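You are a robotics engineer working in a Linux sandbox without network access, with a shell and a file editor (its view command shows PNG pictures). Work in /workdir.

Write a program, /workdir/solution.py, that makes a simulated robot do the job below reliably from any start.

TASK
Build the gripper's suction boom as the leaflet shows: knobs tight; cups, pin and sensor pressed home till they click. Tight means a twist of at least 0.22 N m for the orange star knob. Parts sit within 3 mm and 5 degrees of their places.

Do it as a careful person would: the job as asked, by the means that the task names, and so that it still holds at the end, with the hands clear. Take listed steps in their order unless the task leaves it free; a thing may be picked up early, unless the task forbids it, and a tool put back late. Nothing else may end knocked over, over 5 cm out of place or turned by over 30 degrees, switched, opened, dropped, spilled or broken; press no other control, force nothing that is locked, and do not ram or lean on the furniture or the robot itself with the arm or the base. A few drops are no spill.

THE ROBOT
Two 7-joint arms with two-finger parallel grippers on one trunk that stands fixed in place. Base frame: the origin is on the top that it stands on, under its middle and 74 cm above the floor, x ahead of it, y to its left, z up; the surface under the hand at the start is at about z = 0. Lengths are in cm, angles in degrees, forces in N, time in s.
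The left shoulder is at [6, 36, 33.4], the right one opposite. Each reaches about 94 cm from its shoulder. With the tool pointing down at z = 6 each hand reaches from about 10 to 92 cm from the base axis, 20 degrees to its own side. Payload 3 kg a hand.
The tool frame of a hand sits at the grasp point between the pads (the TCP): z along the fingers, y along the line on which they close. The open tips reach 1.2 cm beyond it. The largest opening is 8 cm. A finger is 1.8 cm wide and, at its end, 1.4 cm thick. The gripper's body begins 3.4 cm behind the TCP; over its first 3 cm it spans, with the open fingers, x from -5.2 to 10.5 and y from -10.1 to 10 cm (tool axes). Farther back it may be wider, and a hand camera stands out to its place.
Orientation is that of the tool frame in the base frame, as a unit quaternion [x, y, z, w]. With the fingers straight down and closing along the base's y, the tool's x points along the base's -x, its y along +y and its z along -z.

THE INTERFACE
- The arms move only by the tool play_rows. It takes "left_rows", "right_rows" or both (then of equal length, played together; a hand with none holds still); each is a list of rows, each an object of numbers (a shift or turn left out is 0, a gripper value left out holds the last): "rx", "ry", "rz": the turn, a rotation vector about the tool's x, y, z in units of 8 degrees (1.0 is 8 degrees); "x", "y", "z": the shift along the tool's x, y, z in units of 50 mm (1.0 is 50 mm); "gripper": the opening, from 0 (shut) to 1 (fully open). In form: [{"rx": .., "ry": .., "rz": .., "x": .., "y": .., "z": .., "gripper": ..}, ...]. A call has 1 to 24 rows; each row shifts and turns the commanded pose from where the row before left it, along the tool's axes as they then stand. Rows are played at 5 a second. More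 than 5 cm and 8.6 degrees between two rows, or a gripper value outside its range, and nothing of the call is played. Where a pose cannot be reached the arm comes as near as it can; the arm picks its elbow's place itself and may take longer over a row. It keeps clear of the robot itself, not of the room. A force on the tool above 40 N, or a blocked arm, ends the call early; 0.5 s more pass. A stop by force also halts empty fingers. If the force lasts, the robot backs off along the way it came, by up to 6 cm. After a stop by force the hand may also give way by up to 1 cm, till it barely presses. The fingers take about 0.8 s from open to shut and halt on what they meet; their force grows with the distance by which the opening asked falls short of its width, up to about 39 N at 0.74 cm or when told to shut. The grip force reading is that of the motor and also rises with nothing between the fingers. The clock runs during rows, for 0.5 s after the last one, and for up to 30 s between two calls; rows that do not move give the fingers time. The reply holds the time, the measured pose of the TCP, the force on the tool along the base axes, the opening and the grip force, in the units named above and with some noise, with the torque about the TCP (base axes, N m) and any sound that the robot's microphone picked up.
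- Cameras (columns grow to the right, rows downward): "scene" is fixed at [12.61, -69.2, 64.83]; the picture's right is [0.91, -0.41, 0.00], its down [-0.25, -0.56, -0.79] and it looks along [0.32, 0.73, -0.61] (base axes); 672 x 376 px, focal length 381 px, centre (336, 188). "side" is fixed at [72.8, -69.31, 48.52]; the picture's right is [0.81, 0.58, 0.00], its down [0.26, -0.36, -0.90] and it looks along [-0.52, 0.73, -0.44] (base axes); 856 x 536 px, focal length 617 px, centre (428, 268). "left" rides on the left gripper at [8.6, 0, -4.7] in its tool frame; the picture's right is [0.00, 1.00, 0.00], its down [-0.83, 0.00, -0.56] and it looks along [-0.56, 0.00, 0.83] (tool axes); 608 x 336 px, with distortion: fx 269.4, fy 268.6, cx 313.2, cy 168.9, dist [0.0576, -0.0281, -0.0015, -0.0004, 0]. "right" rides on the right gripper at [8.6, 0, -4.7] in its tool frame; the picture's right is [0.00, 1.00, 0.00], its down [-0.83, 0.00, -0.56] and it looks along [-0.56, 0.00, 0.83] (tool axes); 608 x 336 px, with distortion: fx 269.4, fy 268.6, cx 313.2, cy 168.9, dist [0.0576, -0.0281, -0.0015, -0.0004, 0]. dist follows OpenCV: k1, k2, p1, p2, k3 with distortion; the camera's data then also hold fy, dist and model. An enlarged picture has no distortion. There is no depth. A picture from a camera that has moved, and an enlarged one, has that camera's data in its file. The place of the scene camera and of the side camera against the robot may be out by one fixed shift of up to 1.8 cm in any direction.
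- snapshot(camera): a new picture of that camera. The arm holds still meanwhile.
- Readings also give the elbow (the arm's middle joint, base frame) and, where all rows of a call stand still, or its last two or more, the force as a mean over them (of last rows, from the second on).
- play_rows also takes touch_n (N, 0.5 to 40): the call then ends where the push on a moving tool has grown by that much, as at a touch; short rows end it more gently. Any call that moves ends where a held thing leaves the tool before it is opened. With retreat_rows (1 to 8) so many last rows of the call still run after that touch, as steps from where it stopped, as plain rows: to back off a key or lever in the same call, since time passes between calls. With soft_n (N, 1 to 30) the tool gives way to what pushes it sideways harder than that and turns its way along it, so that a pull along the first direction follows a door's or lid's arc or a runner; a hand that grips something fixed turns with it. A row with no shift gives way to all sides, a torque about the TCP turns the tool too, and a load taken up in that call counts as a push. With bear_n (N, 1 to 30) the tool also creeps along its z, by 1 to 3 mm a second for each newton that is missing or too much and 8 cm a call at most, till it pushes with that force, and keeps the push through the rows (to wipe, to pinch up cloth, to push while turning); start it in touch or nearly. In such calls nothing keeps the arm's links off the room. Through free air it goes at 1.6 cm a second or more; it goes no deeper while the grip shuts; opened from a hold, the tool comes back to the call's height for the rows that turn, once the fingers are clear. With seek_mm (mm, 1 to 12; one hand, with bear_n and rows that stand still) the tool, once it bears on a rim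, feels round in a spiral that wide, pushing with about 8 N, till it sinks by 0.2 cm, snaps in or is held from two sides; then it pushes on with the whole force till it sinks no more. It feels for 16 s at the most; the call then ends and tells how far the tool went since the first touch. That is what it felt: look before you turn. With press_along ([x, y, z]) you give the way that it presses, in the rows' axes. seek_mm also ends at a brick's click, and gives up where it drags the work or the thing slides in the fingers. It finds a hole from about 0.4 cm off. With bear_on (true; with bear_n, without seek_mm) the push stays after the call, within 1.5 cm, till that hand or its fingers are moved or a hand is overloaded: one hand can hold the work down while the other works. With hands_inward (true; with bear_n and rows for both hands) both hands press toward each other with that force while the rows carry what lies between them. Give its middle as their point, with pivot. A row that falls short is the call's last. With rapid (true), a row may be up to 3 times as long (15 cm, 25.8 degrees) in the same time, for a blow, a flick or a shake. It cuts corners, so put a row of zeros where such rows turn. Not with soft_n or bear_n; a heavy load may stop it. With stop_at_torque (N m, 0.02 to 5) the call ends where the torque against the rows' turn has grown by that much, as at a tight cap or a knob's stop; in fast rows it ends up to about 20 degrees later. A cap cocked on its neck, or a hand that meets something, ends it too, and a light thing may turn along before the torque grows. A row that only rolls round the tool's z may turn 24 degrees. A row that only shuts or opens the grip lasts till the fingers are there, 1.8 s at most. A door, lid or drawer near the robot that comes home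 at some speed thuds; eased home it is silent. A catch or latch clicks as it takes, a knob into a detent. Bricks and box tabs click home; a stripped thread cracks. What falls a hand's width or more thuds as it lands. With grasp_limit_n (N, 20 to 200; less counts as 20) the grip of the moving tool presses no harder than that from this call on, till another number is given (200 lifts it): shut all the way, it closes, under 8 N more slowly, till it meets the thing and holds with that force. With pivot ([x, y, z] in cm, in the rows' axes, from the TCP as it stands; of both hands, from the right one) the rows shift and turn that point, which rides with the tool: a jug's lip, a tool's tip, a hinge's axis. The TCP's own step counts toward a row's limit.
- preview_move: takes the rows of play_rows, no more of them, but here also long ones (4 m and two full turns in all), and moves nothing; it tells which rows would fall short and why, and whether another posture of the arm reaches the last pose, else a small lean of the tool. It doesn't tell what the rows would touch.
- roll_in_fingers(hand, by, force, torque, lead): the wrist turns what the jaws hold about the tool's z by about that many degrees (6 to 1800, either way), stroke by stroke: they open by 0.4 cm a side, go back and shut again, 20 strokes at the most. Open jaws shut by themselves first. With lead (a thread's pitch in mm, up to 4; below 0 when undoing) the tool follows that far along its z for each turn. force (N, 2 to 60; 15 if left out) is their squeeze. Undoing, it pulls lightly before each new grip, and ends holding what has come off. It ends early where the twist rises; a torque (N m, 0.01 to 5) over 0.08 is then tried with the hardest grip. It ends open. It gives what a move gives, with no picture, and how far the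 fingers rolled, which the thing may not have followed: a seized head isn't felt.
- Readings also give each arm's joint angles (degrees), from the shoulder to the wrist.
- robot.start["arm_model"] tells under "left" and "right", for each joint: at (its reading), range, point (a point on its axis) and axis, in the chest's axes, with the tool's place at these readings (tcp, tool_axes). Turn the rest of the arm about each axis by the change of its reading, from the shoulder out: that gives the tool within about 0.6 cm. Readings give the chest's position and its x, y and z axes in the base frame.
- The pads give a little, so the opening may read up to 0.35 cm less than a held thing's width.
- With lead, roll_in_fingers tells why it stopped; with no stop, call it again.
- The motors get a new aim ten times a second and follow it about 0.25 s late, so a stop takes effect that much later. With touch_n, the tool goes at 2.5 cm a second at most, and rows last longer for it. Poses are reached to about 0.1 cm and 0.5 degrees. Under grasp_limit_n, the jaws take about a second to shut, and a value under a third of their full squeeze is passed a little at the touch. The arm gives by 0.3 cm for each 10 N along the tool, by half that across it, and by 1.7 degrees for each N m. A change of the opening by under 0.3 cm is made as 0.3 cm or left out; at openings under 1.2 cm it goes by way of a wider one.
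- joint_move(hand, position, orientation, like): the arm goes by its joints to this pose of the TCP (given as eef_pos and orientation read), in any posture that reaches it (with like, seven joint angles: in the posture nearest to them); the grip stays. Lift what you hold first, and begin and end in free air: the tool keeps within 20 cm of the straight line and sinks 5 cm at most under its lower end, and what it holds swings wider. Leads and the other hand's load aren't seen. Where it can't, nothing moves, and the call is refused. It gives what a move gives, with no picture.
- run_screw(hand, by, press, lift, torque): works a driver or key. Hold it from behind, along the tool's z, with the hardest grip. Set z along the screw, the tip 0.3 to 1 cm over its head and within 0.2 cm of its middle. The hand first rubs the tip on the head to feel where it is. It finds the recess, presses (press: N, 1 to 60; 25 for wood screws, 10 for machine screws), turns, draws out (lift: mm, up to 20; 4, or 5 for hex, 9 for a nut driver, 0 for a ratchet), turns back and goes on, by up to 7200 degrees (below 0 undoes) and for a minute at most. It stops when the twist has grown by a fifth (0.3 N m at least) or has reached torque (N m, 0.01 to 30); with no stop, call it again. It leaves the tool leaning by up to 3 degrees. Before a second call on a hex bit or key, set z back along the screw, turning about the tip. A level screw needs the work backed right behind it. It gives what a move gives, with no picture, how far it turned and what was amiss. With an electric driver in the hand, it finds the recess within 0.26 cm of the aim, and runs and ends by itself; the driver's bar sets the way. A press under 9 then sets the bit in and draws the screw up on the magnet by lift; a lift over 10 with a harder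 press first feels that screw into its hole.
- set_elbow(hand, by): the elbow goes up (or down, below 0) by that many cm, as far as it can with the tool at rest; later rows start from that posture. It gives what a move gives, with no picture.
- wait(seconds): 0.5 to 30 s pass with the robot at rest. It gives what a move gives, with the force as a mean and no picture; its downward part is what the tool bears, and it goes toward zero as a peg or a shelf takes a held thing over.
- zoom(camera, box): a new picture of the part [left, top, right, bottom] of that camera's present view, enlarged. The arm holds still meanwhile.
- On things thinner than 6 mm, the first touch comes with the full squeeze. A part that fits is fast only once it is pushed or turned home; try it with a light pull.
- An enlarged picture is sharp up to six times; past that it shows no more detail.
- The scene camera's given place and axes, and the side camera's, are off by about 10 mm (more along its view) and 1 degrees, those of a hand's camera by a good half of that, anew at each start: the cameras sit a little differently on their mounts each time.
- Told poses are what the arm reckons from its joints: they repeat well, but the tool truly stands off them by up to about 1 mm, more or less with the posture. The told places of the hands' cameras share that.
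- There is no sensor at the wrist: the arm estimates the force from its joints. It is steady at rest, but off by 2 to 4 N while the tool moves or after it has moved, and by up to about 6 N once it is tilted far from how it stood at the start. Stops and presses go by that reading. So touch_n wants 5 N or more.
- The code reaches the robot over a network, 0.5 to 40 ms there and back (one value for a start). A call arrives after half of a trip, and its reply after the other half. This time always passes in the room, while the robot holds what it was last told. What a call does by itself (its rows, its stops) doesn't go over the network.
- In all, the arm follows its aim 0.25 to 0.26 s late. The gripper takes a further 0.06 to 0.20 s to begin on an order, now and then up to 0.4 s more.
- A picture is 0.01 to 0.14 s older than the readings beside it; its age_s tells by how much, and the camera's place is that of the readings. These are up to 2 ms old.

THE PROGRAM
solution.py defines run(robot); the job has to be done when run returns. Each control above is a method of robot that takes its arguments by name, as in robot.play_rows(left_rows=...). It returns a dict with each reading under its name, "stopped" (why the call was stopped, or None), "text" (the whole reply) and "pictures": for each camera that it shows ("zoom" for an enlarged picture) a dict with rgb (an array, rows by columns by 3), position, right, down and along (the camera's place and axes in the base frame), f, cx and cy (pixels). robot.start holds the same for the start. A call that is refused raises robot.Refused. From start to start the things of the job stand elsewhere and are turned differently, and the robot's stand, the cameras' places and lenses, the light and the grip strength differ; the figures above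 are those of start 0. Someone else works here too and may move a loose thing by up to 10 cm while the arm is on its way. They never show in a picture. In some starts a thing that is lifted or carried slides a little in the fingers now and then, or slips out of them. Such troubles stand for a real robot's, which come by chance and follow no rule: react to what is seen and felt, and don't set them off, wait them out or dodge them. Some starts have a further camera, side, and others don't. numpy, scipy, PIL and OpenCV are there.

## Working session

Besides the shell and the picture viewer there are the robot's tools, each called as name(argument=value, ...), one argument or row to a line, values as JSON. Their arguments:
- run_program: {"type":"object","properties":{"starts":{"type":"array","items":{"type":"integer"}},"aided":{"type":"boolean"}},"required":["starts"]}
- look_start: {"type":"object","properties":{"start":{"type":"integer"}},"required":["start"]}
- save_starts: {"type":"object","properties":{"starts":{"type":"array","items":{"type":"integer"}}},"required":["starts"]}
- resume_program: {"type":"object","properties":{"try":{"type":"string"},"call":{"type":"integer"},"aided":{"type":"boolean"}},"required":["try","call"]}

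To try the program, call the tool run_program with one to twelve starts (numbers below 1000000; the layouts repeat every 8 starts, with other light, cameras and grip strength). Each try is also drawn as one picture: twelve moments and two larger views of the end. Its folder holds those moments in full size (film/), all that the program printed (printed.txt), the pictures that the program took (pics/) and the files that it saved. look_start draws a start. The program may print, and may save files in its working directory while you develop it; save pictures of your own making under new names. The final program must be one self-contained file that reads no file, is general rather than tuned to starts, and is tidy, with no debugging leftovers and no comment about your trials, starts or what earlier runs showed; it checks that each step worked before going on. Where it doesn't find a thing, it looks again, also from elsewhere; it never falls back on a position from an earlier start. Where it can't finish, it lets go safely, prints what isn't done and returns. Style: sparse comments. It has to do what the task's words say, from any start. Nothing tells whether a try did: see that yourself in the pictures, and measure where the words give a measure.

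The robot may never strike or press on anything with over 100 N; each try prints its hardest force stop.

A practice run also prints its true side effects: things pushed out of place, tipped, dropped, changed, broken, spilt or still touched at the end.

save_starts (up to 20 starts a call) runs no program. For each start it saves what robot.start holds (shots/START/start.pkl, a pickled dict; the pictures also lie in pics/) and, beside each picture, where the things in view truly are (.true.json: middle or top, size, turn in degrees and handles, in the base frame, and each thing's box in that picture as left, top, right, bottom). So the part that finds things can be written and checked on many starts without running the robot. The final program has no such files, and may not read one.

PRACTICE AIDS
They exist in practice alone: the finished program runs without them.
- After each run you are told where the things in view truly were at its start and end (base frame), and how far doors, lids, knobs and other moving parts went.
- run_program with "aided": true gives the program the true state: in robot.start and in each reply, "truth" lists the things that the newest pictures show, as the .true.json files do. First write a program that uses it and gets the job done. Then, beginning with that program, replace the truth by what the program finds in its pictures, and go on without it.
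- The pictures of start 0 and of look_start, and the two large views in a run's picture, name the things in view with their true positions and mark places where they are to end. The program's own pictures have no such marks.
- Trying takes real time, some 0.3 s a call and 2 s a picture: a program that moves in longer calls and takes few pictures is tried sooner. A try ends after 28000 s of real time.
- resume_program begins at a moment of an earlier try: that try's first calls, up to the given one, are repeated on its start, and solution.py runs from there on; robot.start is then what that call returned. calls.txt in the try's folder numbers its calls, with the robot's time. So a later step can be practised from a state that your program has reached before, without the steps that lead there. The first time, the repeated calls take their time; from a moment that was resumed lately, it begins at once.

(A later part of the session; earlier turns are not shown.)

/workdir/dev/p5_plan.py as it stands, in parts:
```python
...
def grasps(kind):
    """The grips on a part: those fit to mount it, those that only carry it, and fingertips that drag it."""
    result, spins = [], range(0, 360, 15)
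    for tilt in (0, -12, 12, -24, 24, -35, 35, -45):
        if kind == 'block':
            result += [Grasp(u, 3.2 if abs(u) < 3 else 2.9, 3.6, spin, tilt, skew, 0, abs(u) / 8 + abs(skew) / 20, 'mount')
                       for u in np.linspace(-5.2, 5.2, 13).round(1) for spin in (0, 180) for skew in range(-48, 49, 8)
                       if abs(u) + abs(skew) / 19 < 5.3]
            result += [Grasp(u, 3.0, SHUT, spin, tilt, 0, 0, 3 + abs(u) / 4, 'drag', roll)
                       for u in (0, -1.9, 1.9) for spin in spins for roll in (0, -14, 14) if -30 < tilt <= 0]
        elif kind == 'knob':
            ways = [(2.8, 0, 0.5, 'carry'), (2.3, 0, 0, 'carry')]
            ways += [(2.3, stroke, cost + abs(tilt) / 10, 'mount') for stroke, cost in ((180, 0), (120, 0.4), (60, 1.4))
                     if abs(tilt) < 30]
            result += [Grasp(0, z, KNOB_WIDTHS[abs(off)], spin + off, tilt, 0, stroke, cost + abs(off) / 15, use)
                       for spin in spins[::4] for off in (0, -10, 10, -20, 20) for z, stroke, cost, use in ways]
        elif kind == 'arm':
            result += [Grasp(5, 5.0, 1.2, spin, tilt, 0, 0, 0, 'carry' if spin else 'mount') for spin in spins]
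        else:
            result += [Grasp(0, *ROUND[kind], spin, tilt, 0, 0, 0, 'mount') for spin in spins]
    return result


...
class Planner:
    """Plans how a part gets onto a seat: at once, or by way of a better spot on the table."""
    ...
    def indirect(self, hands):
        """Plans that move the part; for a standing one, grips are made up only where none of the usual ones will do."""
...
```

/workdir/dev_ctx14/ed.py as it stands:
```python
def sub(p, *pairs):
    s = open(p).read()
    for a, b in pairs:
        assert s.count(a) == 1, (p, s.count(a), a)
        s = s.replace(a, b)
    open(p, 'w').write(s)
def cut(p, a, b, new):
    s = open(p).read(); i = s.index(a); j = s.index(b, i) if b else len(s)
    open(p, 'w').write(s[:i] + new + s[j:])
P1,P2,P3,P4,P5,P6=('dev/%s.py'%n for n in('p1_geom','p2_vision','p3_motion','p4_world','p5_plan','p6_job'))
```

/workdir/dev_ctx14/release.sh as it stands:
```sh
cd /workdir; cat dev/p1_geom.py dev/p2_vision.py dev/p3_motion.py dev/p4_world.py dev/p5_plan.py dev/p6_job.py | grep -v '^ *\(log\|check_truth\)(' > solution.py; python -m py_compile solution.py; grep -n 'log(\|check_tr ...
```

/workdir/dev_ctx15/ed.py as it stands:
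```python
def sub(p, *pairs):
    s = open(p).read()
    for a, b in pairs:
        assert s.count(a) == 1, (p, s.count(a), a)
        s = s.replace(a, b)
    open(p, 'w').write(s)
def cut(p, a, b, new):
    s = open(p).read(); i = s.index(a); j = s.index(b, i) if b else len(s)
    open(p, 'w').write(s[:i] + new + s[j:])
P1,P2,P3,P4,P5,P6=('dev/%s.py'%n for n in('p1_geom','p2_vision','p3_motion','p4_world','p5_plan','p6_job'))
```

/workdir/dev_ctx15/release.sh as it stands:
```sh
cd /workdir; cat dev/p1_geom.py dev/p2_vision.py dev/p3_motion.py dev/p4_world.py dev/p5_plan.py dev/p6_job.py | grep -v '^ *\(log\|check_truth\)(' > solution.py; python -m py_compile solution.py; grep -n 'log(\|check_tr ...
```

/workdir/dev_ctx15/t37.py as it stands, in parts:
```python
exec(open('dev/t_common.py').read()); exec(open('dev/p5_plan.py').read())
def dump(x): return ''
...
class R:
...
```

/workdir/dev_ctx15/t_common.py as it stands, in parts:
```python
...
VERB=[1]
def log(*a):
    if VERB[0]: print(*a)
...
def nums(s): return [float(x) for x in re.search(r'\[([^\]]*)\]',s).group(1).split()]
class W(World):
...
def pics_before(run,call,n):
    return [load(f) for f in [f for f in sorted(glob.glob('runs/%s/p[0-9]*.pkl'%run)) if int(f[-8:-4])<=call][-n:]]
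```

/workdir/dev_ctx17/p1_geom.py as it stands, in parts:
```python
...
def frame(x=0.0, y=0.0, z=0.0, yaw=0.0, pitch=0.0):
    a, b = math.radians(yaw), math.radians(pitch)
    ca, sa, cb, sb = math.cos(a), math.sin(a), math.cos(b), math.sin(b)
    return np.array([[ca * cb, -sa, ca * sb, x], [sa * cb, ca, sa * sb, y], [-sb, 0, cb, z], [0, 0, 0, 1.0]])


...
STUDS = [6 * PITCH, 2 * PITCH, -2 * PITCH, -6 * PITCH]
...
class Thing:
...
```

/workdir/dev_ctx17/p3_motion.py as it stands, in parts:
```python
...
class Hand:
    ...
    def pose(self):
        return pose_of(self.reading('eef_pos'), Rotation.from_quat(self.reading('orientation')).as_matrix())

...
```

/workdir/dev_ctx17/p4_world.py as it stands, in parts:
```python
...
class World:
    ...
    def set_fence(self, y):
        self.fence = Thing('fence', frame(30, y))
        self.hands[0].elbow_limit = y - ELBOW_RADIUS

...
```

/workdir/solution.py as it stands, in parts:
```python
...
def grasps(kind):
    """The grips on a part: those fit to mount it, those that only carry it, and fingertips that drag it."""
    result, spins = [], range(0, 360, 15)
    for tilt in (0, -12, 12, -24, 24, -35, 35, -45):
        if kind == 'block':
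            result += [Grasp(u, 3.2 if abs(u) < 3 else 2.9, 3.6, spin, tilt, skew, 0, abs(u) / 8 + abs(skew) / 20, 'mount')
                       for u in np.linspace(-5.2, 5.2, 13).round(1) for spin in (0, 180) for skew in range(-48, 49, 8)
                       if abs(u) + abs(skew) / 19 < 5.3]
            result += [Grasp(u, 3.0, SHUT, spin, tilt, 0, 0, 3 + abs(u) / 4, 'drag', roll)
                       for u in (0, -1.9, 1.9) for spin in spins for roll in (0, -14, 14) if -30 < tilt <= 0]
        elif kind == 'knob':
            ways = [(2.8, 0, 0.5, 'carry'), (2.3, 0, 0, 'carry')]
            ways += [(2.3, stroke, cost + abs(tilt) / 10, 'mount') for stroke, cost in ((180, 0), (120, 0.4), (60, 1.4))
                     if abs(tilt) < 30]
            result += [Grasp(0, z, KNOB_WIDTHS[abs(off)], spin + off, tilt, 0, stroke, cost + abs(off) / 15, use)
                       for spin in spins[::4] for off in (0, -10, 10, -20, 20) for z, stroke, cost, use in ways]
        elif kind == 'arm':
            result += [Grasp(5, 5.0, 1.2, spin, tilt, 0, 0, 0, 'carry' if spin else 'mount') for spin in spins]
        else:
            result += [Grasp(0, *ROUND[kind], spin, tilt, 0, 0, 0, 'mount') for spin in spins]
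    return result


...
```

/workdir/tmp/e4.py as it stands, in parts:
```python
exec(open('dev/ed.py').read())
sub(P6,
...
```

```bash
cd /workdir && cat dev/p4_world.py; cat dev/t_common.py; cat dev/t52.py dev/t53.py | head -80
```

```text
# ---------------------------------------------------------------- what is where

COLOURS = {'block': 'red', 'cup': 'blue', 'knob': 'orange', 'spring': 'yellow', 'arm': 'black', 'sensor': 'steel', 'pin': 'steel'}
COUNTS = {'arm': 3, 'block': 1, 'knob': 4, 'spring': 3, 'cup': 3, 'sensor': 1, 'pin': 1}
SYMMETRY = {'arm': 360, 'block': 360, 'knob': 60}
RODS = ('sensor', 'pin')
DULL = ('steel', 'black')
LONG = ('arm', 'block', *RODS)
SPIGOT = 1.1
NEAREST_FENCE, FENCE_FROM_BOOM, ELBOW_RADIUS = 55, 64, 9


def on_table(shift, turn):
    return shift, shift, 0, 0, 0, turn


def move(things, motion):
    for thing in things:
        thing.pose = motion @ thing.pose


def neighbours(thing, others, reach):
    """How many of the others are of the thing's kind and within reach of it."""
    return sum(other.kind == thing.kind and math.dist(thing.middle(), other.middle()) < reach for other in others)


def best_views(pictures, thing, count=3):
    """The pictures that show most of the thing, those from straight above first."""
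    def worth(picture):
        eye = picture.camera[:3, 3] - thing.middle()
        return picture.shows(thing.points(2.5), []).mean() * (eye[2] / np.linalg.norm(eye)) ** 2

    return sorted(pictures, key=worth, reverse=True)[:count] if len(pictures) > count else pictures


def merit(result):
    return (result.edge + 0.4 * result.colour) * min(1, result.length / 16)


def best_fit(guesses, pictures, others, spread, finalists=2, possible=bool):
    """Fits each group of things in guesses, and gives the possible group that matches best with its fit."""
    pictures = best_views(pictures, guesses[0][0])

    def run(groups, **effort):
        results = [(group, fit(group, pictures, others, spread, **effort)) for group in groups]
        for group, result in results:
            move(group, result.motion)
        return sorted(results, key=lambda item: (not possible(item[0][0]), -merit(item[1])))

    if len(guesses) > finalists:
        guesses = [group for group, _ in run(guesses, rounds=5, tries=120)[:finalists]]
    return run(guesses)[0]


def faint(edge, colour):
    """Whether too little shows of a thing; a clear outline makes up for a colour that glare has washed out."""
    return colour + 1.5 * edge < 0.6


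def convincing(kind, result, strictness=1.0):
    least = {'pin': 0.11, 'sensor': 0.15, 'arm': 0.15, 'spring': 0.17}.get(kind, 0.22)
    return result.edge > least * strictness and not faint(result.edge, result.colour) and result.length > 2


def yaw_spread(thing, turn):
    return turn if thing.kind in SYMMETRY or lean(thing.pose) > 3 else 0


def both_ways(things):
    middle = frame(*things[0].middle())
    return [things, [thing.at(middle @ frame(yaw=180) @ inverse(middle) @ thing.pose) for thing in things]]


def variants(thing):
    """The thing, and the turns of it that look much the same."""
    symmetry = SYMMETRY.get(thing.kind) if upright(thing) else None
    if symmetry == 360:
        return both_ways([thing.at(thing.pose)])
    return [[thing.at(thing.pose @ frame(yaw=yaw))] for yaw in ((0, symmetry / 2) if symmetry else (0,))]


def shifted_match(part, result, pictures, others):
    """A saddle's outline also fits end for end and some way along it; gives the part and its fit where it matches best."""
    if part.kind in ('arm', 'block') and result.colour < 0.85:
        guesses = [[part.at(part.pose @ frame(shift, yaw=yaw))] for shift in range(-6, 7, 2) for yaw in (0, 180)]
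        (other,), better = best_fit(guesses, pictures, others, on_table(0.6, 3))
        if merit(better) > 1.25 * merit(result) and math.dist(part.middle(), other.middle()) > 1:
            log('SHIFTED', xyy(part.pose), xyy(other.pose), np.round(result[1:], 2), np.round(better[1:], 2))
            return other, better
    return part, result


def calibrate(hand, pictures, boom):
    """Finds how the hand's camera truly sits, and the boom's pose, from the holes in the boom's top; tells how many fit."""
    holes = np.array([(0, v, 7.0) for v in HOLES])
    spots = [dark_spots(p, 0.7 * p.f / (p.camera[2, 3] - 7) * abs(p.camera[2, 2])) for p in pictures]
    start, mount = boom.pose, hand.told_mount
    slack = np.array([1, 1, 1.5, 1, 1, 1, 5, 5, 5])

    def place(x):
        hand.mount, boom.pose = mount @ twist(x[:6]), start @ frame(x[6], x[7], 0, x[8])

    def misses(x, pairs):
        place(x)
        errors = [(p.project(carried(boom.pose, holes[k])) - at).ravel() * (p.camera[2, 3] - 7) / p.f
                  for p, (k, at) in zip(pictures, pairs)]
        return np.concatenate([*errors, 0.05 * x / slack])

    def settle(x):
        for tolerance in (1.2, 0.6, 0.25):
            place(x)
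            pairs = []
            for picture, found in zip(pictures, spots):
                apart = np.linalg.norm(picture.on_level(found, 7)[:, None] - carried(boom.pose, holes), axis=2)
                near = apart.min(1) < tolerance
                pairs.append((apart.argmin(1)[near], found[near]))
            x = least_squares(misses, x, args=(pairs,), loss='soft_l1', f_scale=0.04).x
        matched = (np.hypot(*misses(x, pairs)[:-9].reshape(-1, 2).T) < 0.08).sum()
        return matched - ((x / slack) ** 2).sum(), x

    starts = [np.insert(np.zeros(7), k, shift) for k in (0, 6) for shift in product((0, -1.1, 1.1), repeat=2)]
    matched, x = max(map(settle, starts), key=lambda result: result[0])
    place(x)
    return matched


class World:
    def __init__(self, hands):
        self.hands = hands
        self.fixed = [Thing('base', frame(*hand.shoulder[:2])) for hand in hands] + [Thing('pole', frame())]
        self.set_fence(max(NEAREST_FENCE, hands[0].pose[1, 3] + 14))
        self.loose, self.fitted, self.homes, self.phantoms = [], [], [], []
        self.boom = self.leaflet = self.plate = self.rack = None

    def set_fence(self, y):
        self.fence = Thing('fence', frame(30, y))
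        self.hands[0].elbow_limit = y - ELBOW_RADIUS

    def things(self, *left_out):
        return [thing for thing in self.fixed + self.fitted + self.loose if thing not in left_out]

    def around(self, *left_out):
        return Obstacles([*self.things(*left_out), *self.phantoms, self.fence])

    def find_boom(self, pictures):
        def capped(boom):
            """How well the ends' colours bear out this way round."""
            return sum(sample(picture.colour(colour), picture.project(points)[None]).mean() for picture in pictures
                       for colour, points in Template(picture, [boom], self.fixed).colours if colour in ('orange', 'black'))

        self.fixed, self.boom = self.things(self.boom), None
        poses = [pose for _, pose in sightings(Thing('boom', frame()), 'grey', pictures, self.fixed, range(-90, 90, 2), 0.35)
                 if all(math.dist(pose[:3, 3], hand.shoulder) < REACH for hand in self.hands)]
        fits = [best_fit([group], pictures, self.fixed, on_table(1.2, 1.5))
                for pose in poses[:3] for group in both_ways([Thing('boom', pose)])]
        log('boom', [(xyy(f[0][0].pose), np.round(f[1][1:], 2), capped(*f[0])) for f in fits])
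        if fits := [(boom, result) for (boom,), result in fits if result.edge > 0.08 and result.colour > 0.5]:
            self.boom, _ = max(fits, key=lambda item: capped(item[0]) + 10 * item[1].edge)
            self.fixed.append(self.boom)
            self.set_fence(self.boom.pose[1, 3] + FENCE_FROM_BOOM)

    def find_leaflet(self, pictures):
        sheet = np.mgrid[0:1, -19:20:38 / 7, 1.5:29:3].reshape(3, -1).T
        border = np.array([*((0, v, z) for v in (-23, 23) for z in range(1, 30, 3)), *((-2, v, -1) for v in range(-20, 21, 2))])
        places = product(range(35, 71), range(-40, 51, 3), range(-40, 41, 4))
        poses = np.array([frame(x, y, 0.3, yaw, 30) for x, y, yaw in places])
        greys = [np.where(picture.silhouette([*picture.fingers, *self.fixed], 1), np.nan, picture.colour('grey'))
                 for picture in pictures]

        def share(points, poses):
            points = points @ poses[:, :3, :3].transpose(0, 2, 1) + poses[:, None, :3, 3]
            values = np.hstack([sample(grey, picture.project(points), np.nan) for picture, grey in zip(pictures, greys)])
            return np.nansum(values, 1) / (np.isfinite(values).sum(1) + 20)

        scores, guesses = np.hstack([share(sheet, some) - share(border, some) for some in np.array_split(poses, 30)]), []
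        for pose in poses[np.argsort(-scores)[:100]]:
            if len(guesses) < 4 and all(gap(pose, other.pose) > 3 for other, in guesses):
                guesses.append([Thing('leaflet', pose)])
        if scores.max() > 0.4:
            (leaflet,), result = best_fit(guesses, pictures, self.fixed, on_table(1.2, 3))
            log('leaflet', xyy(leaflet.pose), result[1:], scores.max())
            if result.edge > 0.25 and result.colour > 0.55:
                self.leaflet = leaflet
                self.plate = Thing('plate', shifted(leaflet.pose, z=-0.3) @ frame(pitch=-30))
                self.fixed += [leaflet, self.plate, Thing('ribs', self.plate.pose)]

    def refit_leaflet(self, pictures):
        stand = [thing for thing in self.fixed if thing.kind in ('leaflet', 'plate', 'ribs')]
        move(stand, fit([self.leaflet], best_views(pictures, self.leaflet), self.things(*stand), on_table(0.6, 1.5)).motion)
        log('refit', xyy(self.leaflet.pose))

    def find_rack(self, pictures):
        for _, pose in sightings(Thing('sensor', frame(z=0.5)), 'orange', pictures, self.things(), [0], 0.1)[:8]:
            guesses = []
            for yaw in range(0, 360, 45):
                rack = shifted(pose, z=-0.5) @ frame(yaw=yaw) @ frame(-3)
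                guesses.append([Thing('sensor', pose), Thing('pin', rack @ frame(-3, 0, 0.5)), Thing('rack', rack)])
            (sensor, pin, rack), result = best_fit(guesses, pictures, self.things(), on_table(0.8, 15))
            log('rack', xyy(rack.pose), result[1:])
            if result.edge > 0.16 and result.colour > 0.6:
                self.rack = rack
                self.fixed.append(rack)
                self.loose += [sensor, pin]
                self.homes += [thing.at(shifted(home.pose)) for thing in (sensor, pin) for home in (sensor, pin)]
                return

    def in_bounds(self, thing):
        """Whether the thing is on the table and not behind the middle of the leaflet."""
        u, v, _ = carried(inverse(self.boom.pose), thing.middle())
        behind, aside, _ = carried(inverse(self.leaflet.pose), thing.middle())
        return -35 < u < 46 and -60 < v < 56.5 and (behind < 0 or abs(aside) > 14)

    def missing(self):
        """The kind of each part that is not accounted for."""
        return list((Counter(COUNTS) - Counter(thing.kind for thing in self.loose + self.fitted)).elements())

    def forget_gone(self, picture):
        """Drops the loose things that are not where the picture should show them, and tells whether there were any."""
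        known = list(self.loose)
        for thing in known:
            template = Template(picture, [thing], self.things(thing))
            whole = sum(map(len, paint(thing.pieces, template.grain).values()))
            eye = picture.camera[:3, 3] - thing.middle()
            plain = template.count > 0.5 * whole and eye[2] > 0.4 * np.linalg.norm(eye)
            if thing.kind not in RODS and plain and faint(*template.match(np.eye(4)[None], 1))[0]:
                log('GONE', thing.kind, xyy(thing.pose))
                self.loose.remove(thing)
        return self.loose != known

    def find_standing(self, pictures):
        """Finds the parts that stand upright on the table or on their strip."""
        for kind in ('block', 'cup', 'knob', 'spring', 'arm'):
            symmetry = SYMMETRY.get(kind, 0)
            rest = Thing(kind, frame(z=0.8 * (kind == 'cup')))
            yaws = range(0, 360, 10) if symmetry == 360 else [0]
            for _, pose in sightings(rest, COLOURS[kind], pictures, self.things(), yaws, 0.25)[:10]:
                guess = Thing(kind, pose)
                if distance(self.things(), guess.middle()) < 0.3 or not self.in_bounds(guess):
                    continue
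                (thing,), result = best_fit(variants(guess), pictures, self.things(), on_table(0.9, 12 * bool(symmetry)))
                sound = distance(self.things(), thing.points()).min() > -0.7
                log(kind, xyy(thing.pose), np.round(result[1:], 2), sound)
                if result.edge > 0.25 and not faint(result.edge, result.colour) and sound:
                    self.loose.append(thing)

    def is_new(self, thing):
        return self.in_bounds(thing) and not neighbours(thing, self.loose + self.fitted, 1.6)

    def has_room(self, part):
        """Whether the part can be there without going through the table or another thing."""
        points = part.points(0.4)
        spigot = SPIGOT * (part.kind in RODS and upright(part))
        inside = distance(self.things(part), points[points[:, 2] >= points[:, 2].min() + spigot], 0.0) < -0.3
        return points[:, 2].min() > -0.25 and inside.mean() < 0.04

    def settled(self, part):
        """The part raised until it just lies on what is under it."""
        points, others = part.points(0.4), self.things(part)
        for lift in np.arange(max(0, -points[:, 2].min()), 7, 0.2):
            if distance(others, points + lift * UP, 0.0).min() > -0.15:
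                return part.moved(frame(z=lift))
        return part

    def propped(self, part):
        """The lying part as it would rest on what is under it; a rod tips so as to lie low."""
        pitches = sorted(range(-40, 41, 8), key=abs) if part.kind in RODS else [0]
        return min((self.settled(tipped(part, (0, pitch, 0))) for pitch in pitches), key=lambda thing: thing.middle()[2])

    def stood(self, rod):
        """The upright rod set down on what is under it, or into the hole there."""
        blocks = [thing.pose for thing in self.fitted if thing.kind == 'block']
        holes = [home.pose for home in self.homes] + [block @ frame(u) for block in blocks for u in (-5, 5)]
        in_hole = any(math.dist(rod.pose[:2, 3], hole[:2, 3]) < 0.5 for hole in holes)
        column = rod.pose[:3, 3] + np.outer(np.arange(2, -2, -0.05), UP)
        top = column[distance(self.things(rod), column) < 0.02, 2].max(initial=0)
        return rod.moved(frame(z=max(0, top - SPIGOT * in_hole) - rod.pose[2, 3]))

    def leads(self, kind, pictures):
        """Where the pictures suggest that a missing part is, on the table, on the boom or in a seat; best first."""
        colour = COLOURS[kind]
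        alike = {'steel', 'grey', 'black'} if colour in DULL else {colour}
        high = [Thing('', thing.pose, pieces) for thing in self.things()
                if (pieces := tuple(piece for piece in thing.pieces
                                    if piece.colour in alike or thing.pose[2, 3] + piece.z1 > 8.4))]

        def likely(guess):
            foot = np.r_[guess.middle()[:2], guess.points()[:, 2].min()]
            return self.is_new(guess) and (foot[2] < 6 or distance([self.boom, *self.fitted], foot, 4.0) < 3)

        patches, guesses = [], [place.at(place.pose) for place in self.homes + self.phantoms if place.kind == kind]
        for level, known in ((0, self.things(None if colour in DULL else self.plate)), (7, high)):
            for rest in rests(kind):
                yaws = range(0, 360, 12) if kind in LONG or lean(rest.pose) > 3 else [0]
                found = sightings(rest.moved(frame(z=level)), colour, pictures, known, yaws, 0.12)[:12]
                patches += [(score - level / 70, rest.at(pose)) for score, pose in found]
            if kind in RODS:
                standing = (Thing(kind, pose) for pose in posts(pictures, self.things(), level))
                guesses += map(self.stood, islice(filter(likely, standing), 4))
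        chosen = []
        for _, guess in sorted(patches, key=lambda patch: -patch[0]):
            if neighbours(guess, chosen, 3) < len(RESTS[kind]) and likely(guess):
                chosen.append(guess)
        results = []
        for guess in filter(self.is_new, guesses + chosen[:12]):
            spread = on_table(0.5, yaw_spread(guess, 10))
            result = fit([guess], best_views(pictures, guess), self.things(), spread, rounds=6, tries=150)
            move([guess], result.motion)
            if convincing(kind, result, 0.5) and self.is_new(guess):
                colourless = not paint(guess.pieces, 1.0)
                results.append((merit(result._replace(colour=0.5) if colourless else result), guess))
        log('LEADS', kind, [(round(s, 2), g.middle().round(1).tolist(), round(lean(g.pose))) for s, g in sorted(results, key=lambda r: -r[0])[:6]])
        return [guess for _, guess in sorted(results, key=lambda result: -result[0])]

    def recognise(self, lead, pictures):
        """The part as close pictures show it near the lead, however it lies, and the fit."""
        others, (x, y, _), foot = self.things(lead), lead.middle(), lead.points()[:, 2].min()
        guesses = [lead.moved(frame(z=lift)) for lift in ((0, 0.7) if upright(lead) and foot > 5 else (0,))]
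        ahead = lead.pose[:2, 0 if lead.kind in SYMMETRY else 2]
        heading = math.degrees(math.atan2(ahead[1], ahead[0]))
        for kind in RODS if lead.kind in RODS else [lead.kind]:
            for rest in rests(kind):
                turns = (0, 180) if kind in LONG else range(0, 360, 45) if lean(rest.pose) > 3 else (0, 30)
                for turn in turns:
                    lying = rest.moved(frame(x, y, 0, heading + turn))
                    raised = self.propped(lying.moved(frame(z=5 * (foot > 5))))
                    guesses += [lying, raised] if gap(lying.pose, raised.pose) > 0.1 else [lying]
        spread = on_table(0.6, 8 if lead.kind in LONG else 18)
        (found,), result = best_fit([[guess] for guess in guesses], pictures, others, spread, 4, self.has_room)
        found, result = shifted_match(found, result, pictures, others)
        if found.kind in RODS and upright(found):
            found = self.stood(found)
        propped = not upright(found) and found.middle()[2] > nearest_rest(found)[2].middle()[2] + 0.15
        if propped or not self.has_room(found) or not convincing(found.kind, result, 1.4):
            turns = [*np.eye(3) * 18, *np.eye(3) * -18, *np.eye(3)[:2] * 42, *np.eye(3)[:2] * -42]
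            guesses = [[self.settled(tipped(found, turn))] for turn in turns]
            (askew,), free = best_fit(guesses, pictures, others, (0.4, 0.4, 0.4, 14, 14, 14), 3, self.has_room)
            log('ASKEW', xyy(askew.pose), np.round(free[1:], 2), self.has_room(askew))
            if self.has_room(askew) and (free.edge > (1.15 if propped else 1.5) * result.edge or not self.has_room(found)):
                found, result = askew, free
        log('RECOGNISE', found.kind, found.middle(), xyy(found.pose)[3:], np.round(result[1:], 2))
        return found, result
import sys,pickle,glob,json,time
exec(open('dev/p1_geom.py').read()); exec(open('dev/p2_vision.py').read())
sys.path.insert(0,'dev')
from mont import mont
np.set_printoptions(precision=3,suppress=True,linewidth=170)
CAM_AX = np.array([[0, 1., 0], [-0.8266, 0, -0.5627], [-0.5627, 0, 0.8266]]).T
U,_,V=np.linalg.svd(CAM_AX); MOUNT=pose_of([8.58,0,-4.72],U@V)
class H:
    def __init__(s,m): s.mount=m
X=np.load('tmp/D0.npy'); H0={'left':H(MOUNT@twist(X[:6])),'right':H(MOUNT@twist(X[6:12]))}
def old(f,hand=None):
    p=pickle.load(open(f,'rb')); h=p['hand']
    C=np.c_[p['right'],p['down'],p['along']]; U,_,V=np.linalg.svd(C); C=U@V
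    return Picture(p,hand or H0[h],pose_of(p['last'][h+'_eef_pos'],C@MOUNT[:3,:3].T),p['last'][h+'_opening'])
def draw(pic,things,others=(),z=2,col=(255,0,255),im=None):
    if im is None: im=cv2.resize((255*(pic.rgb[:,:,::-1]/255.)**.75).astype(np.uint8),None,fx=z,fy=z,interpolation=cv2.INTER_CUBIC)
    for th in things:
        t=Template(pic,[th],[o for o in [*things,*others] if o is not th])
        for u in pic.project(t.edges): cv2.circle(im,tuple(int(x) for x in ((u+.5)*z-.5)*16),20,col,-1,cv2.LINE_AA,4)
    return im
def xyy(T): return np.r_[T[:3,3],np.degrees(np.arctan2(T[1,0],T[0,0]))]
def load(f,hand=None):
    d=pickle.load(open(f,'rb')); d['rgb']=cv2.imdecode(d['png'],1)[:,:,::-1].copy()
    p=Picture(d,hand or H(d['mount']),d['tool'],d['opening']); p.d=d; p.name=f; p.truth=d['truth']; return p
def bgr(p): return p.rgb[:,:,::-1].copy()
exec(open('dev/p3_motion.py').read()); exec(open('dev/p4_world.py').read())
VERB=[1]
def log(*a):
    if VERB[0]: print(*a)
KN={'black cup arm':'arm','yellow stem spring':'spring','red locator block':'block','blue bellows cup':'cup','tall locating pin':'pin','orange-tipped sensor':'sensor','orange star knob':'knob'}
def true_things(pics):
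    T={}
    for p in pics:
        for t in p.truth:
            k=KN.get(t['name'])
            if not k: continue
            x,y,_=t['centre']; yaw=t['yaw']+90
            P=frame(x,y,t['foot_top_z'][0],yaw+(30 if k=='knob' else 0))@frame(-2.3 if k=='arm' else 0)
            T[(k,round(x),round(y))]=Thing(k,P)
    return list(T.values())
import re
def nums(s): return [float(x) for x in re.search(r'\[([^\]]*)\]',s).group(1).split()]
class W(World):
    def __init__(s,run,pics,skip=()):
        L=open('runs/%s/log.txt'%run).read().split('\n')
        b=[float(x) for x in re.findall(r'\[([^\]]*)\]',[l for l in L if ' CAL ' in l][-1])[-1].split()]
        lf=nums([l for l in L if ' leaflet [' in l][-1]); rk=nums([l for l in L if ' rack [' in l][-1])
        s.boom=Thing('boom',frame(*b[:4])); s.leaflet=Thing('leaflet',frame(*lf[:4],30)); s.rack=Thing('rack',frame(*rk[:4]))
        s.fixed=[s.boom,s.leaflet,s.rack,Thing('pole',frame()),Thing('base',frame(6,36)),Thing('base',frame(6,-36))]
        s.plate=Thing('plate',frame(lf[0],lf[1],0,lf[3])); s.fixed+=[s.plate,Thing('ribs',s.plate.pose)]
        s.fixed+=[Thing('strip',frame(*nums(l)[:2])) for l in L if ' cup [' in l and l.split()[2]=='cup' and l.endswith('True')]
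        s.fitted=[];s.loose=[];s.blanks=[];s.phantoms=[];s.homes=[Thing(k,s.rack.pose@frame(u,0,.5)) for k in RODS for u in(-3,3)]; T={}
        for p in pics:
            for t in p.truth or []:
                k=KN.get(t['name'])
                if k and k not in skip and t['tilt']<3:
                    x,y,_=t['centre']
                    T[k,round(x),round(y)]=Thing(k,frame(x,y,t['foot_top_z'][0],t['yaw']+90+30*(k=='knob'))@frame(-2.3*(k=='arm')))
        for t in T.values(): (s.fitted if t.pose[2,3]>4 else s.loose).append(t)
def pics_before(run,call,n):
    return [load(f) for f in [f for f in sorted(glob.glob('runs/%s/p[0-9]*.pkl'%run)) if int(f[-8:-4])<=call][-n:]]
__name__='x'
exec(open('dev/t37.py').read())
run='057_start107'
pics=pics_before(run,28,8)
hs=[Hand(R(),'left'),Hand(R(),'right')]
w=World(hs); t=time.time(); w.find_boom(pics); print(w.boom and xyy(w.boom.pose),time.time()-t)
w=W(run,[]) if False else w
L=open('runs/%s/log.txt'%run).read().split('\n')
pics=pics_before(run,1852,2); print([p.name for p in pics])
w.leaflet=w.boom
lead=Thing('arm',frame(42.55,56.23,1.8,2.66)@twist([0,0,0,90,0,0])); print(lead.middle())
w.leaflet=Thing('leaflet',frame(70,0))
f,r=w.recognise(lead,pics); print(f.middle(),xyy(f.pose),r[1:])
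__name__='x'
exec(open('dev/t37.py').read())
VERB[0]=0
for d in sorted(glob.glob('runs/05[0-7]_*'))[int(sys.argv[1])::2]:
    try: L=open(d+'/log.txt').read().split('\n')
    except Exception: continue
    b=[l for l in L if ' boom [' in l]
    cal=[l for l in L if ' CAL ' in l]
    if not b or not cal: continue
    pics=pics_before(d[5:],int(b[0].split()[0]),8)
    if len(pics)<8: continue
    w=World([Hand(R(),'left'),Hand(R(),'right')]); w.find_boom(pics)
    print(d,w.boom and xyy(w.boom.pose).round(1),re.findall(r'\[([^\]]*)\]',cal[-1])[-1],flush=True)
```

```bash
cd /workdir && for s in 120 121 122 123 124 125 118 119; do echo "== $s"; grep -E " (CAL right|refit|rack \[)" runs/060_start$s/log.txt | tail -3 | cut -c1-200;  grep -E " PLAN block" runs/060_start$s/log.txt | cut -c1-200; done
```

```text
== 120
50 64 CAL right 72.23736122384415 [ 0.13 -0.51  0.59] [-0.22 -0.3   0.42] [30.04  2.98  0.   -0.07  0.  ]
75 99 refit [53.64 -1.43  0.3   0.05 30.  ]
75 99 rack [ 29.   -36.98   0.     0.08   0.  ] (0.3246472852157824, 0.9414292844136557, 429.0)
248 374 PLAN block left stage 13.4 [  1.9    3.     0.3  270.   -12.     0.     0.     3.48] drag -14 lean 18 18 [ 0.24 -0.2   0.95] [ 25.52 -25.29   0.    -0.5    0.  ]
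269 414 PLAN block left mount 6.12 [ -3.5    2.9    3.6  180.    12.     0.     0.     0.44] mount 0 lean 12 12 [0. 0. 1.] [30.03  8.54  5.2   0.01  0.  ]
== 121
215 75 CAL right 52.0775742308491 [ 0.44  0.44 -0.25] [ 0.68 -0.04 -0.16] [25.04 17.91  0.   -0.18  0.  ]
245 117 refit [45.49 20.95  0.3   3.1  30.  ]
245 117 rack [ 23.94 -22.06   0.    -0.2    0.  ] (0.3213107515760559, 0.8899178181556945, 391.04)
504 483 PLAN block left stage 9.85 [  0.    3.    0.3 270.  -12.    0.    0.    3. ] drag 0 lean 12 12 [0. 0. 1.] [ 16.74  -7.31   0.   -23.67   0.  ]
535 545 PLAN block right mount 4.24 [ -1.7    3.2    3.6  180.     0.     0.     0.     0.21] mount 0 lean 0 0 [0. 0. 1.] [25.03 23.42  5.2  -0.01  0.  ]
== 122
50 64 CAL right 72.40307476166477 [ 0.03 -0.35  0.77] [ 0.02  0.43 -0.08] [29.96  3.01  0.   -0.01  0.  ]
75 100 refit [50.83 -2.79  0.3   8.51 30.  ]
75 100 rack [ 28.97 -36.98   0.     0.1    0.  ] (0.30799521388287104, 0.9221565588151367, 428.48)
252 384 PLAN block left mount 9.75 [ 0.9   3.2   3.6   0.    0.   40.    0.    2.11] mount 0 lean 0 0 [0. 0. 1.] [30.    8.49  5.2   0.01  0.  ]
== 123
50 65 CAL right 61.70379500781885 [-0.38 -0.14  0.39] [-0.16 -0.05 -0.11] [29.97 13.    0.   -0.02  0.  ]
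75 102 refit [51.25 15.94  0.3   1.06 30.  ]
75 102 rack [ 28.97 -27.     0.     0.21   0.  ] (0.30519766393464526, 0.8527853699036616, 429.26)
250 367 PLAN block left mount 4.38 [  1.7    3.2    3.6  180.    12.    16.     0.     1.01] mount 0 lean 12 12 [0. 0. 1.] [30.07 18.52  5.2  -0.04  0.  ]
== 124
54 69 CAL right 69.42244116768364 [ 0.01  0.52 -0.55] [-0.21 -0.13 -0.32] [30.04  7.96  0.   -0.03  0.  ]
80 107 refit [51.46 11.57  0.3  11.79 30.  ]
80 107 rack [ 29.04 -32.01   0.     0.56   0.  ] (0.3376994391092273, 0.9030919214755153, 434.72)
473 754 PLAN block left mount 5.23 [  0.    3.2   3.6   0.    0.  -48.    0.    2.4] mount 0 lean 0 0 [0. 0. 1.] [30.07 13.54  5.2   0.05  0.  ]
== 125
54 72 CAL right 74.15545897736013 [-0.14 -0.07  2.01] [-0.03  0.04 -0.01] [29.95 -7.04  0.    0.05  0.  ]
81 111 refit [51.76  0.48  0.3  -1.44 30.  ]
81 111 rack [ 28.98 -47.07   0.    -0.04   0.  ] (0.32363355399395294, 0.9444043842865238, 407.42)
240 379 PLAN block left stage 19.06 [  1.9    3.     0.3  135.     0.     0.     0.     3.48] drag 14 lean 14 14 [0. 0. 1.] [ 30.99 -37.83   0.    -6.35   0.  ]
271 440 PLAN block right stage 8.53 [  5.2    2.9    3.6    0.   -12.     0.     0.     0.65] mount 0 lean 12 12 [0. 0. 1.] [  46.07   32.94    0.   -150.      0.  ]
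305 517 PLAN block left stage 20.37 [0.   0.   5.6  0.   0.   0.   0.   0.31] carry [ -0.    -1.     0.3   35.18  35.18 -84.92] lean 45 21 [0. 0. 1.] [ 48.4   37.95   2.86 120.   114.  ]
388 644 PLAN block left stage 9.97 [0.   0.   5.6  0.   0.   0.   0.   1.25] carry [ -0.     1.45   0.3   87.26 -87.26  55.59] lean 25 36 [0. 0. 1.] [ 49.58  38.03   0.87 150.    29.  ]
416 710 PLAN block left stage 19.83 [0.   0.   5.6  0.   0.   0.   0.   0.31] carry [  0.     1.     0.3   14.13 -14.13  89.19] lean 18 54 [0. 0. 1.] [ 52.1   36.91   2.64 180.   108.  ]
454 788 PLAN block left stage 10.01 [0.   0.   5.6  0.   0.   0.   0.   1.25] carry [ -0.    -1.45   0.3  -82.32 -82.32 -59.81] lean 18 42 [0. 0. 1.] [52.05 37.87  0.9   0.   30.  ]
488 858 PLAN block left mount 1.23 [0.  3.2 3.6 0.  0.  0.  0.  0. ] mount 0 lean 0 0 [0. 0. 1.] [30.01 -1.55  5.2  -0.02  0.  ]
== 118
50 64 CAL right 82.70214728811767 [ 0.26 -0.64 -0.51] [-0.69 -0.01  0.48] [29.97 -6.98  0.    0.04  0.  ]
79 103 refit [51.52 -5.57  0.3   0.05 30.  ]
79 103 rack [ 28.99 -46.94   0.     0.14   0.  ] (0.2993306656715516, 0.9431358767103364, 418.86)
275 379 PLAN block right stage 17.75 [  1.9    3.     0.3  300.   -12.     0.     0.     3.48] drag 0 lean 12 12 [0. 0. 1.] [ 33.23 -37.77   0.     2.27   0.  ]
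336 421 PLAN block right stage 7.03 [4.3  2.9  3.6  0.   0.   0.   0.   0.54] mount 0 lean 0 0 [0. 0. 1.] [15.91  5.02  0.    0.    0.  ]
367 479 PLAN block left mount 1.76 [2.6  3.2  3.6  0.   0.   0.   0.   0.33] mount 0 lean 0 0 [0. 0. 1.] [29.97 -1.48  5.2   0.01  0.  ]
== 119
96 66 CAL right 79.12066744357611 [ 0.28  0.21 -0.42] [0.74 0.15 0.32] [29.97  2.98  0.   -0.02  0.  ]
121 101 refit [54.24 15.01  0.3  -2.34 30.  ]
121 101 rack [ 28.99 -36.96   0.    -0.06   0.  ] (0.28798171599185346, 0.9237669426603924, 436.54)
474 618 PLAN block left stage 15.31 [  1.9    3.     0.3  255.   -12.     0.     0.     3.48] drag 0 lean 12 12 [0. 0. 1.] [ 32.82 -28.62   0.    21.85   0.  ]
499 669 PLAN block left mount 3.87 [ -2.6    3.2    3.6  180.     0.    24.     0.     1.52] mount 0 lean 0 0 [0. 0. 1.] [30.03  8.51  5.2  -0.03  0.  ]
```

```bash
cd /workdir && cat > dev/t54.py <<'EOF'
__name__='x'
exec(open('dev/t37.py').read())
VERB[0]=0
src=open('dev/p5_plan.py').read()
for s in sys.argv[2:]:
    run='060_start'+s
    L=open('runs/%s/log.txt'%run).read().split('\n')
    first=[l for l in L if ' PLAN block' in l][0]; call=int(first.split()[0])
    w=W(run,pics_before(run,call,60))
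    # keep only the latest of each
    hs=[Hand(R(),'left'),Hand(R(),'right')]; w.hands=hs; w.set_fence(w.boom.pose[1,3]+64)
    w.loose=[t for t in w.loose if t.kind!='arm']
    seen={}
    w.fitted=[Thing('arm',w.boom.pose@frame(0,STUDS[n-1],5.2,180*(n==3))) for n in (1,3,4)]
    block=[t for t in w.loose if t.kind=='block'][-1]
    w.loose=[t for t in w.loose if t.kind!='block' or t is block]
    seat=w.boom.pose@frame(0,STUDS[1],5.2)
    for rolls in ((0,-14,14),eval(sys.argv[1])):
        exec(src.replace('for roll in (0, -14, 14) if -30','for roll in %r if -30'%(rolls,)))
        t=time.time()
        ps=list(islice(Planner(hs,w,block,seat).indirect(hs),3))
        print(s,rolls,[(p.hand.side[0],p.grasp.use,round(p.cost,1),p.grasp.tilt,p.grasp.roll) for p in ps],round(time.time()-t,1),flush=True)
EOF
(python dev/t54.py "(-14,-6,6,14)" 120 121 122 123 > tmp/a.txt 2>&1 & python dev/t54.py "(-14,-6,6,14)" 124 125 118 119 > tmp/b.txt 2>&1; wait; cat tmp/a.txt tmp/b.txt)
```

```text
Traceback (most recent call last):
  File "/workdir/dev/t54.py", line 15, in <module>
    block=[t for t in w.loose if t.kind=='block'][-1]
          ~~~~~~~~~~~~~~~~~~~~~~~~~~~~~~~~~~~~~~~^^^^
IndexError: list index out of range
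Traceback (most recent call last):
  File "/workdir/dev/t54.py", line 15, in <module>
    block=[t for t in w.loose if t.kind=='block'][-1]
          ~~~~~~~~~~~~~~~~~~~~~~~~~~~~~~~~~~~~~~~^^^^
IndexError: list index out of range
```

```bash
cd /workdir && python - <<'EOF'
s=open('dev/t54.py').read()
s=s.replace("""    block=[t for t in w.loose if t.kind=='block'][-1]
    w.loose=[t for t in w.loose if t.kind!='block' or t is block]
""","""    c0=[l for l in L if ' refit ' in l][0].split()[0]
    w.loose=[Thing(l.split()[2],frame(*nums(l)[:4])) for l in L if l.startswith(c0+' ') and l.endswith('True') and l.split()[2] in ('knob','spring','cup')]
    w.loose+=[w.homes[1],w.homes[2]]
    ex=[l for l in L if ' EXAMINE block' in l and int(l.split()[0])<=call][-1]
    block=Thing('block',frame(*nums(ex.split('->')[1])[:4])); w.loose.append(block)
""").replace("pics_before(run,call,60)","[]")
open('dev/t54.py','w').write(s)
EOF
(python dev/t54.py "(-14,-6,6,14)" 120 121 122 123 > tmp/a.txt 2>&1 & python dev/t54.py "(-14,-6,6,14)" 124 125 118 119 > tmp/b.txt 2>&1; wait; cat tmp/a.txt tmp/b.txt)
```

```text
120 (0, -14, 14) [('l', 'drag', np.float64(13.4), -12, -14), ('l', 'drag', np.float64(16.7), -24, -14), ('l', 'drag', np.float64(17.2), -12, -14)] 6.3
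120 (-14, -6, 6, 14) [('l', 'drag', np.float64(13.4), -12, -14), ('l', 'drag', np.float64(16.7), -24, -14), ('l', 'drag', np.float64(17.2), -12, -14)] 6.0
121 (0, -14, 14) [('l', 'drag', np.float64(10.3), -12, 0), ('l', 'drag', np.float64(10.6), -12, 0), ('l', 'drag', np.float64(10.8), -24, -14)] 6.1
121 (-14, -6, 6, 14) [('l', 'drag', np.float64(10.5), -12, 6), ('l', 'drag', np.float64(10.7), -12, 6), ('l', 'drag', np.float64(10.7), -12, -6)] 6.2
122 (0, -14, 14) [('l', 'drag', np.float64(14.0), -12, -14), ('l', 'drag', np.float64(14.3), -12, 0), ('l', 'drag', np.float64(14.7), -12, -14)] 11.0
122 (-14, -6, 6, 14) [('l', 'drag', np.float64(14.0), -12, -6), ('l', 'drag', np.float64(14.0), -12, -14), ('l', 'drag', np.float64(14.4), -12, -6)] 11.0
123 (0, -14, 14) [('l', 'mount', np.float64(8.2), 0, 0), ('l', 'mount', np.float64(8.3), 12, 0), ('l', 'mount', np.float64(8.3), 12, 0)] 17.8
123 (-14, -6, 6, 14) [('l', 'mount', np.float64(8.2), 0, 0), ('l', 'mount', np.float64(8.3), 12, 0), ('l', 'mount', np.float64(8.3), 12, 0)] 18.3
124 (0, -14, 14) [('l', 'mount', np.float64(9.3), -12, 0), ('l', 'mount', np.float64(9.4), 0, 0), ('l', 'mount', np.float64(9.6), 0, 0)] 13.1
124 (-14, -6, 6, 14) [('l', 'mount', np.float64(9.3), -12, 0), ('l', 'mount', np.float64(9.4), 0, 0), ('l', 'mount', np.float64(9.6), 0, 0)] 12.5
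125 (0, -14, 14) [('l', 'drag', np.float64(18.9), 0, 14), ('l', 'drag', np.float64(26.5), -12, 14)] 3.7
125 (-14, -6, 6, 14) [('l', 'drag', np.float64(18.9), 0, 14), ('l', 'drag', np.float64(26.5), -12, 14)] 3.8
118 (0, -14, 14) [('r', 'drag', np.float64(17.8), -12, 0), ('r', 'drag', np.float64(18.3), -12, 0), ('r', 'drag', np.float64(18.3), -24, 0)] 2.9
118 (-14, -6, 6, 14) [('r', 'drag', np.float64(14.5), -24, -6), ('r', 'drag', np.float64(17.1), -12, -6), ('r', 'drag', np.float64(17.5), -24, -6)] 3.0
119 (0, -14, 14) [('l', 'drag', np.float64(15.3), -12, 0), ('l', 'drag', np.float64(15.7), -12, 0), ('l', 'drag', np.float64(16.0), -12, 0)] 4.5
119 (-14, -6, 6, 14) [('l', 'drag', np.float64(15.3), -12, -6), ('l', 'drag', np.float64(15.4), -12, -6), ('l', 'drag', np.float64(15.5), -12, 6)] 4.5
```

```bash
cd /workdir && python - <<'EOF'
exec(open('dev/ed.py').read())
sub(P5,("for roll in (0, -14, 14) if -30 < tilt <= 0]","for roll in (-14, -6, 6, 14) if -30 < tilt <= 0]"))
EOF
sh dev/release.sh; python dev/unused.py; awk 'length>130' solution.py; wc solution.py; cp solution.py dev/release_ctx18.py; mkdir -p dev_ctx18; cp dev/p*.py dev_ctx18/; grep -n "^import\|^from\|open(\|print(" solution.py
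```

```text
unused in start_thread {'_height'}
unused in fault {'_pose', '_hand'}
  2593  15668 132313 solution.py
5:import heapq
6:import math
7:from collections import Counter, namedtuple
8:from contextlib import suppress
9:from functools import cached_property, lru_cache
10:from itertools import islice, product, repeat
12:import cv2
13:import numpy as np
14:from scipy.optimize import least_squares
15:from scipy.spatial import ConvexHull
16:from scipy.spatial.transform import Rotation
2590:        print(f'Stopped: {trouble}')
2593:    print('Not done: ' + '; '.join(undone) if undone else 'The boom is built.')
```

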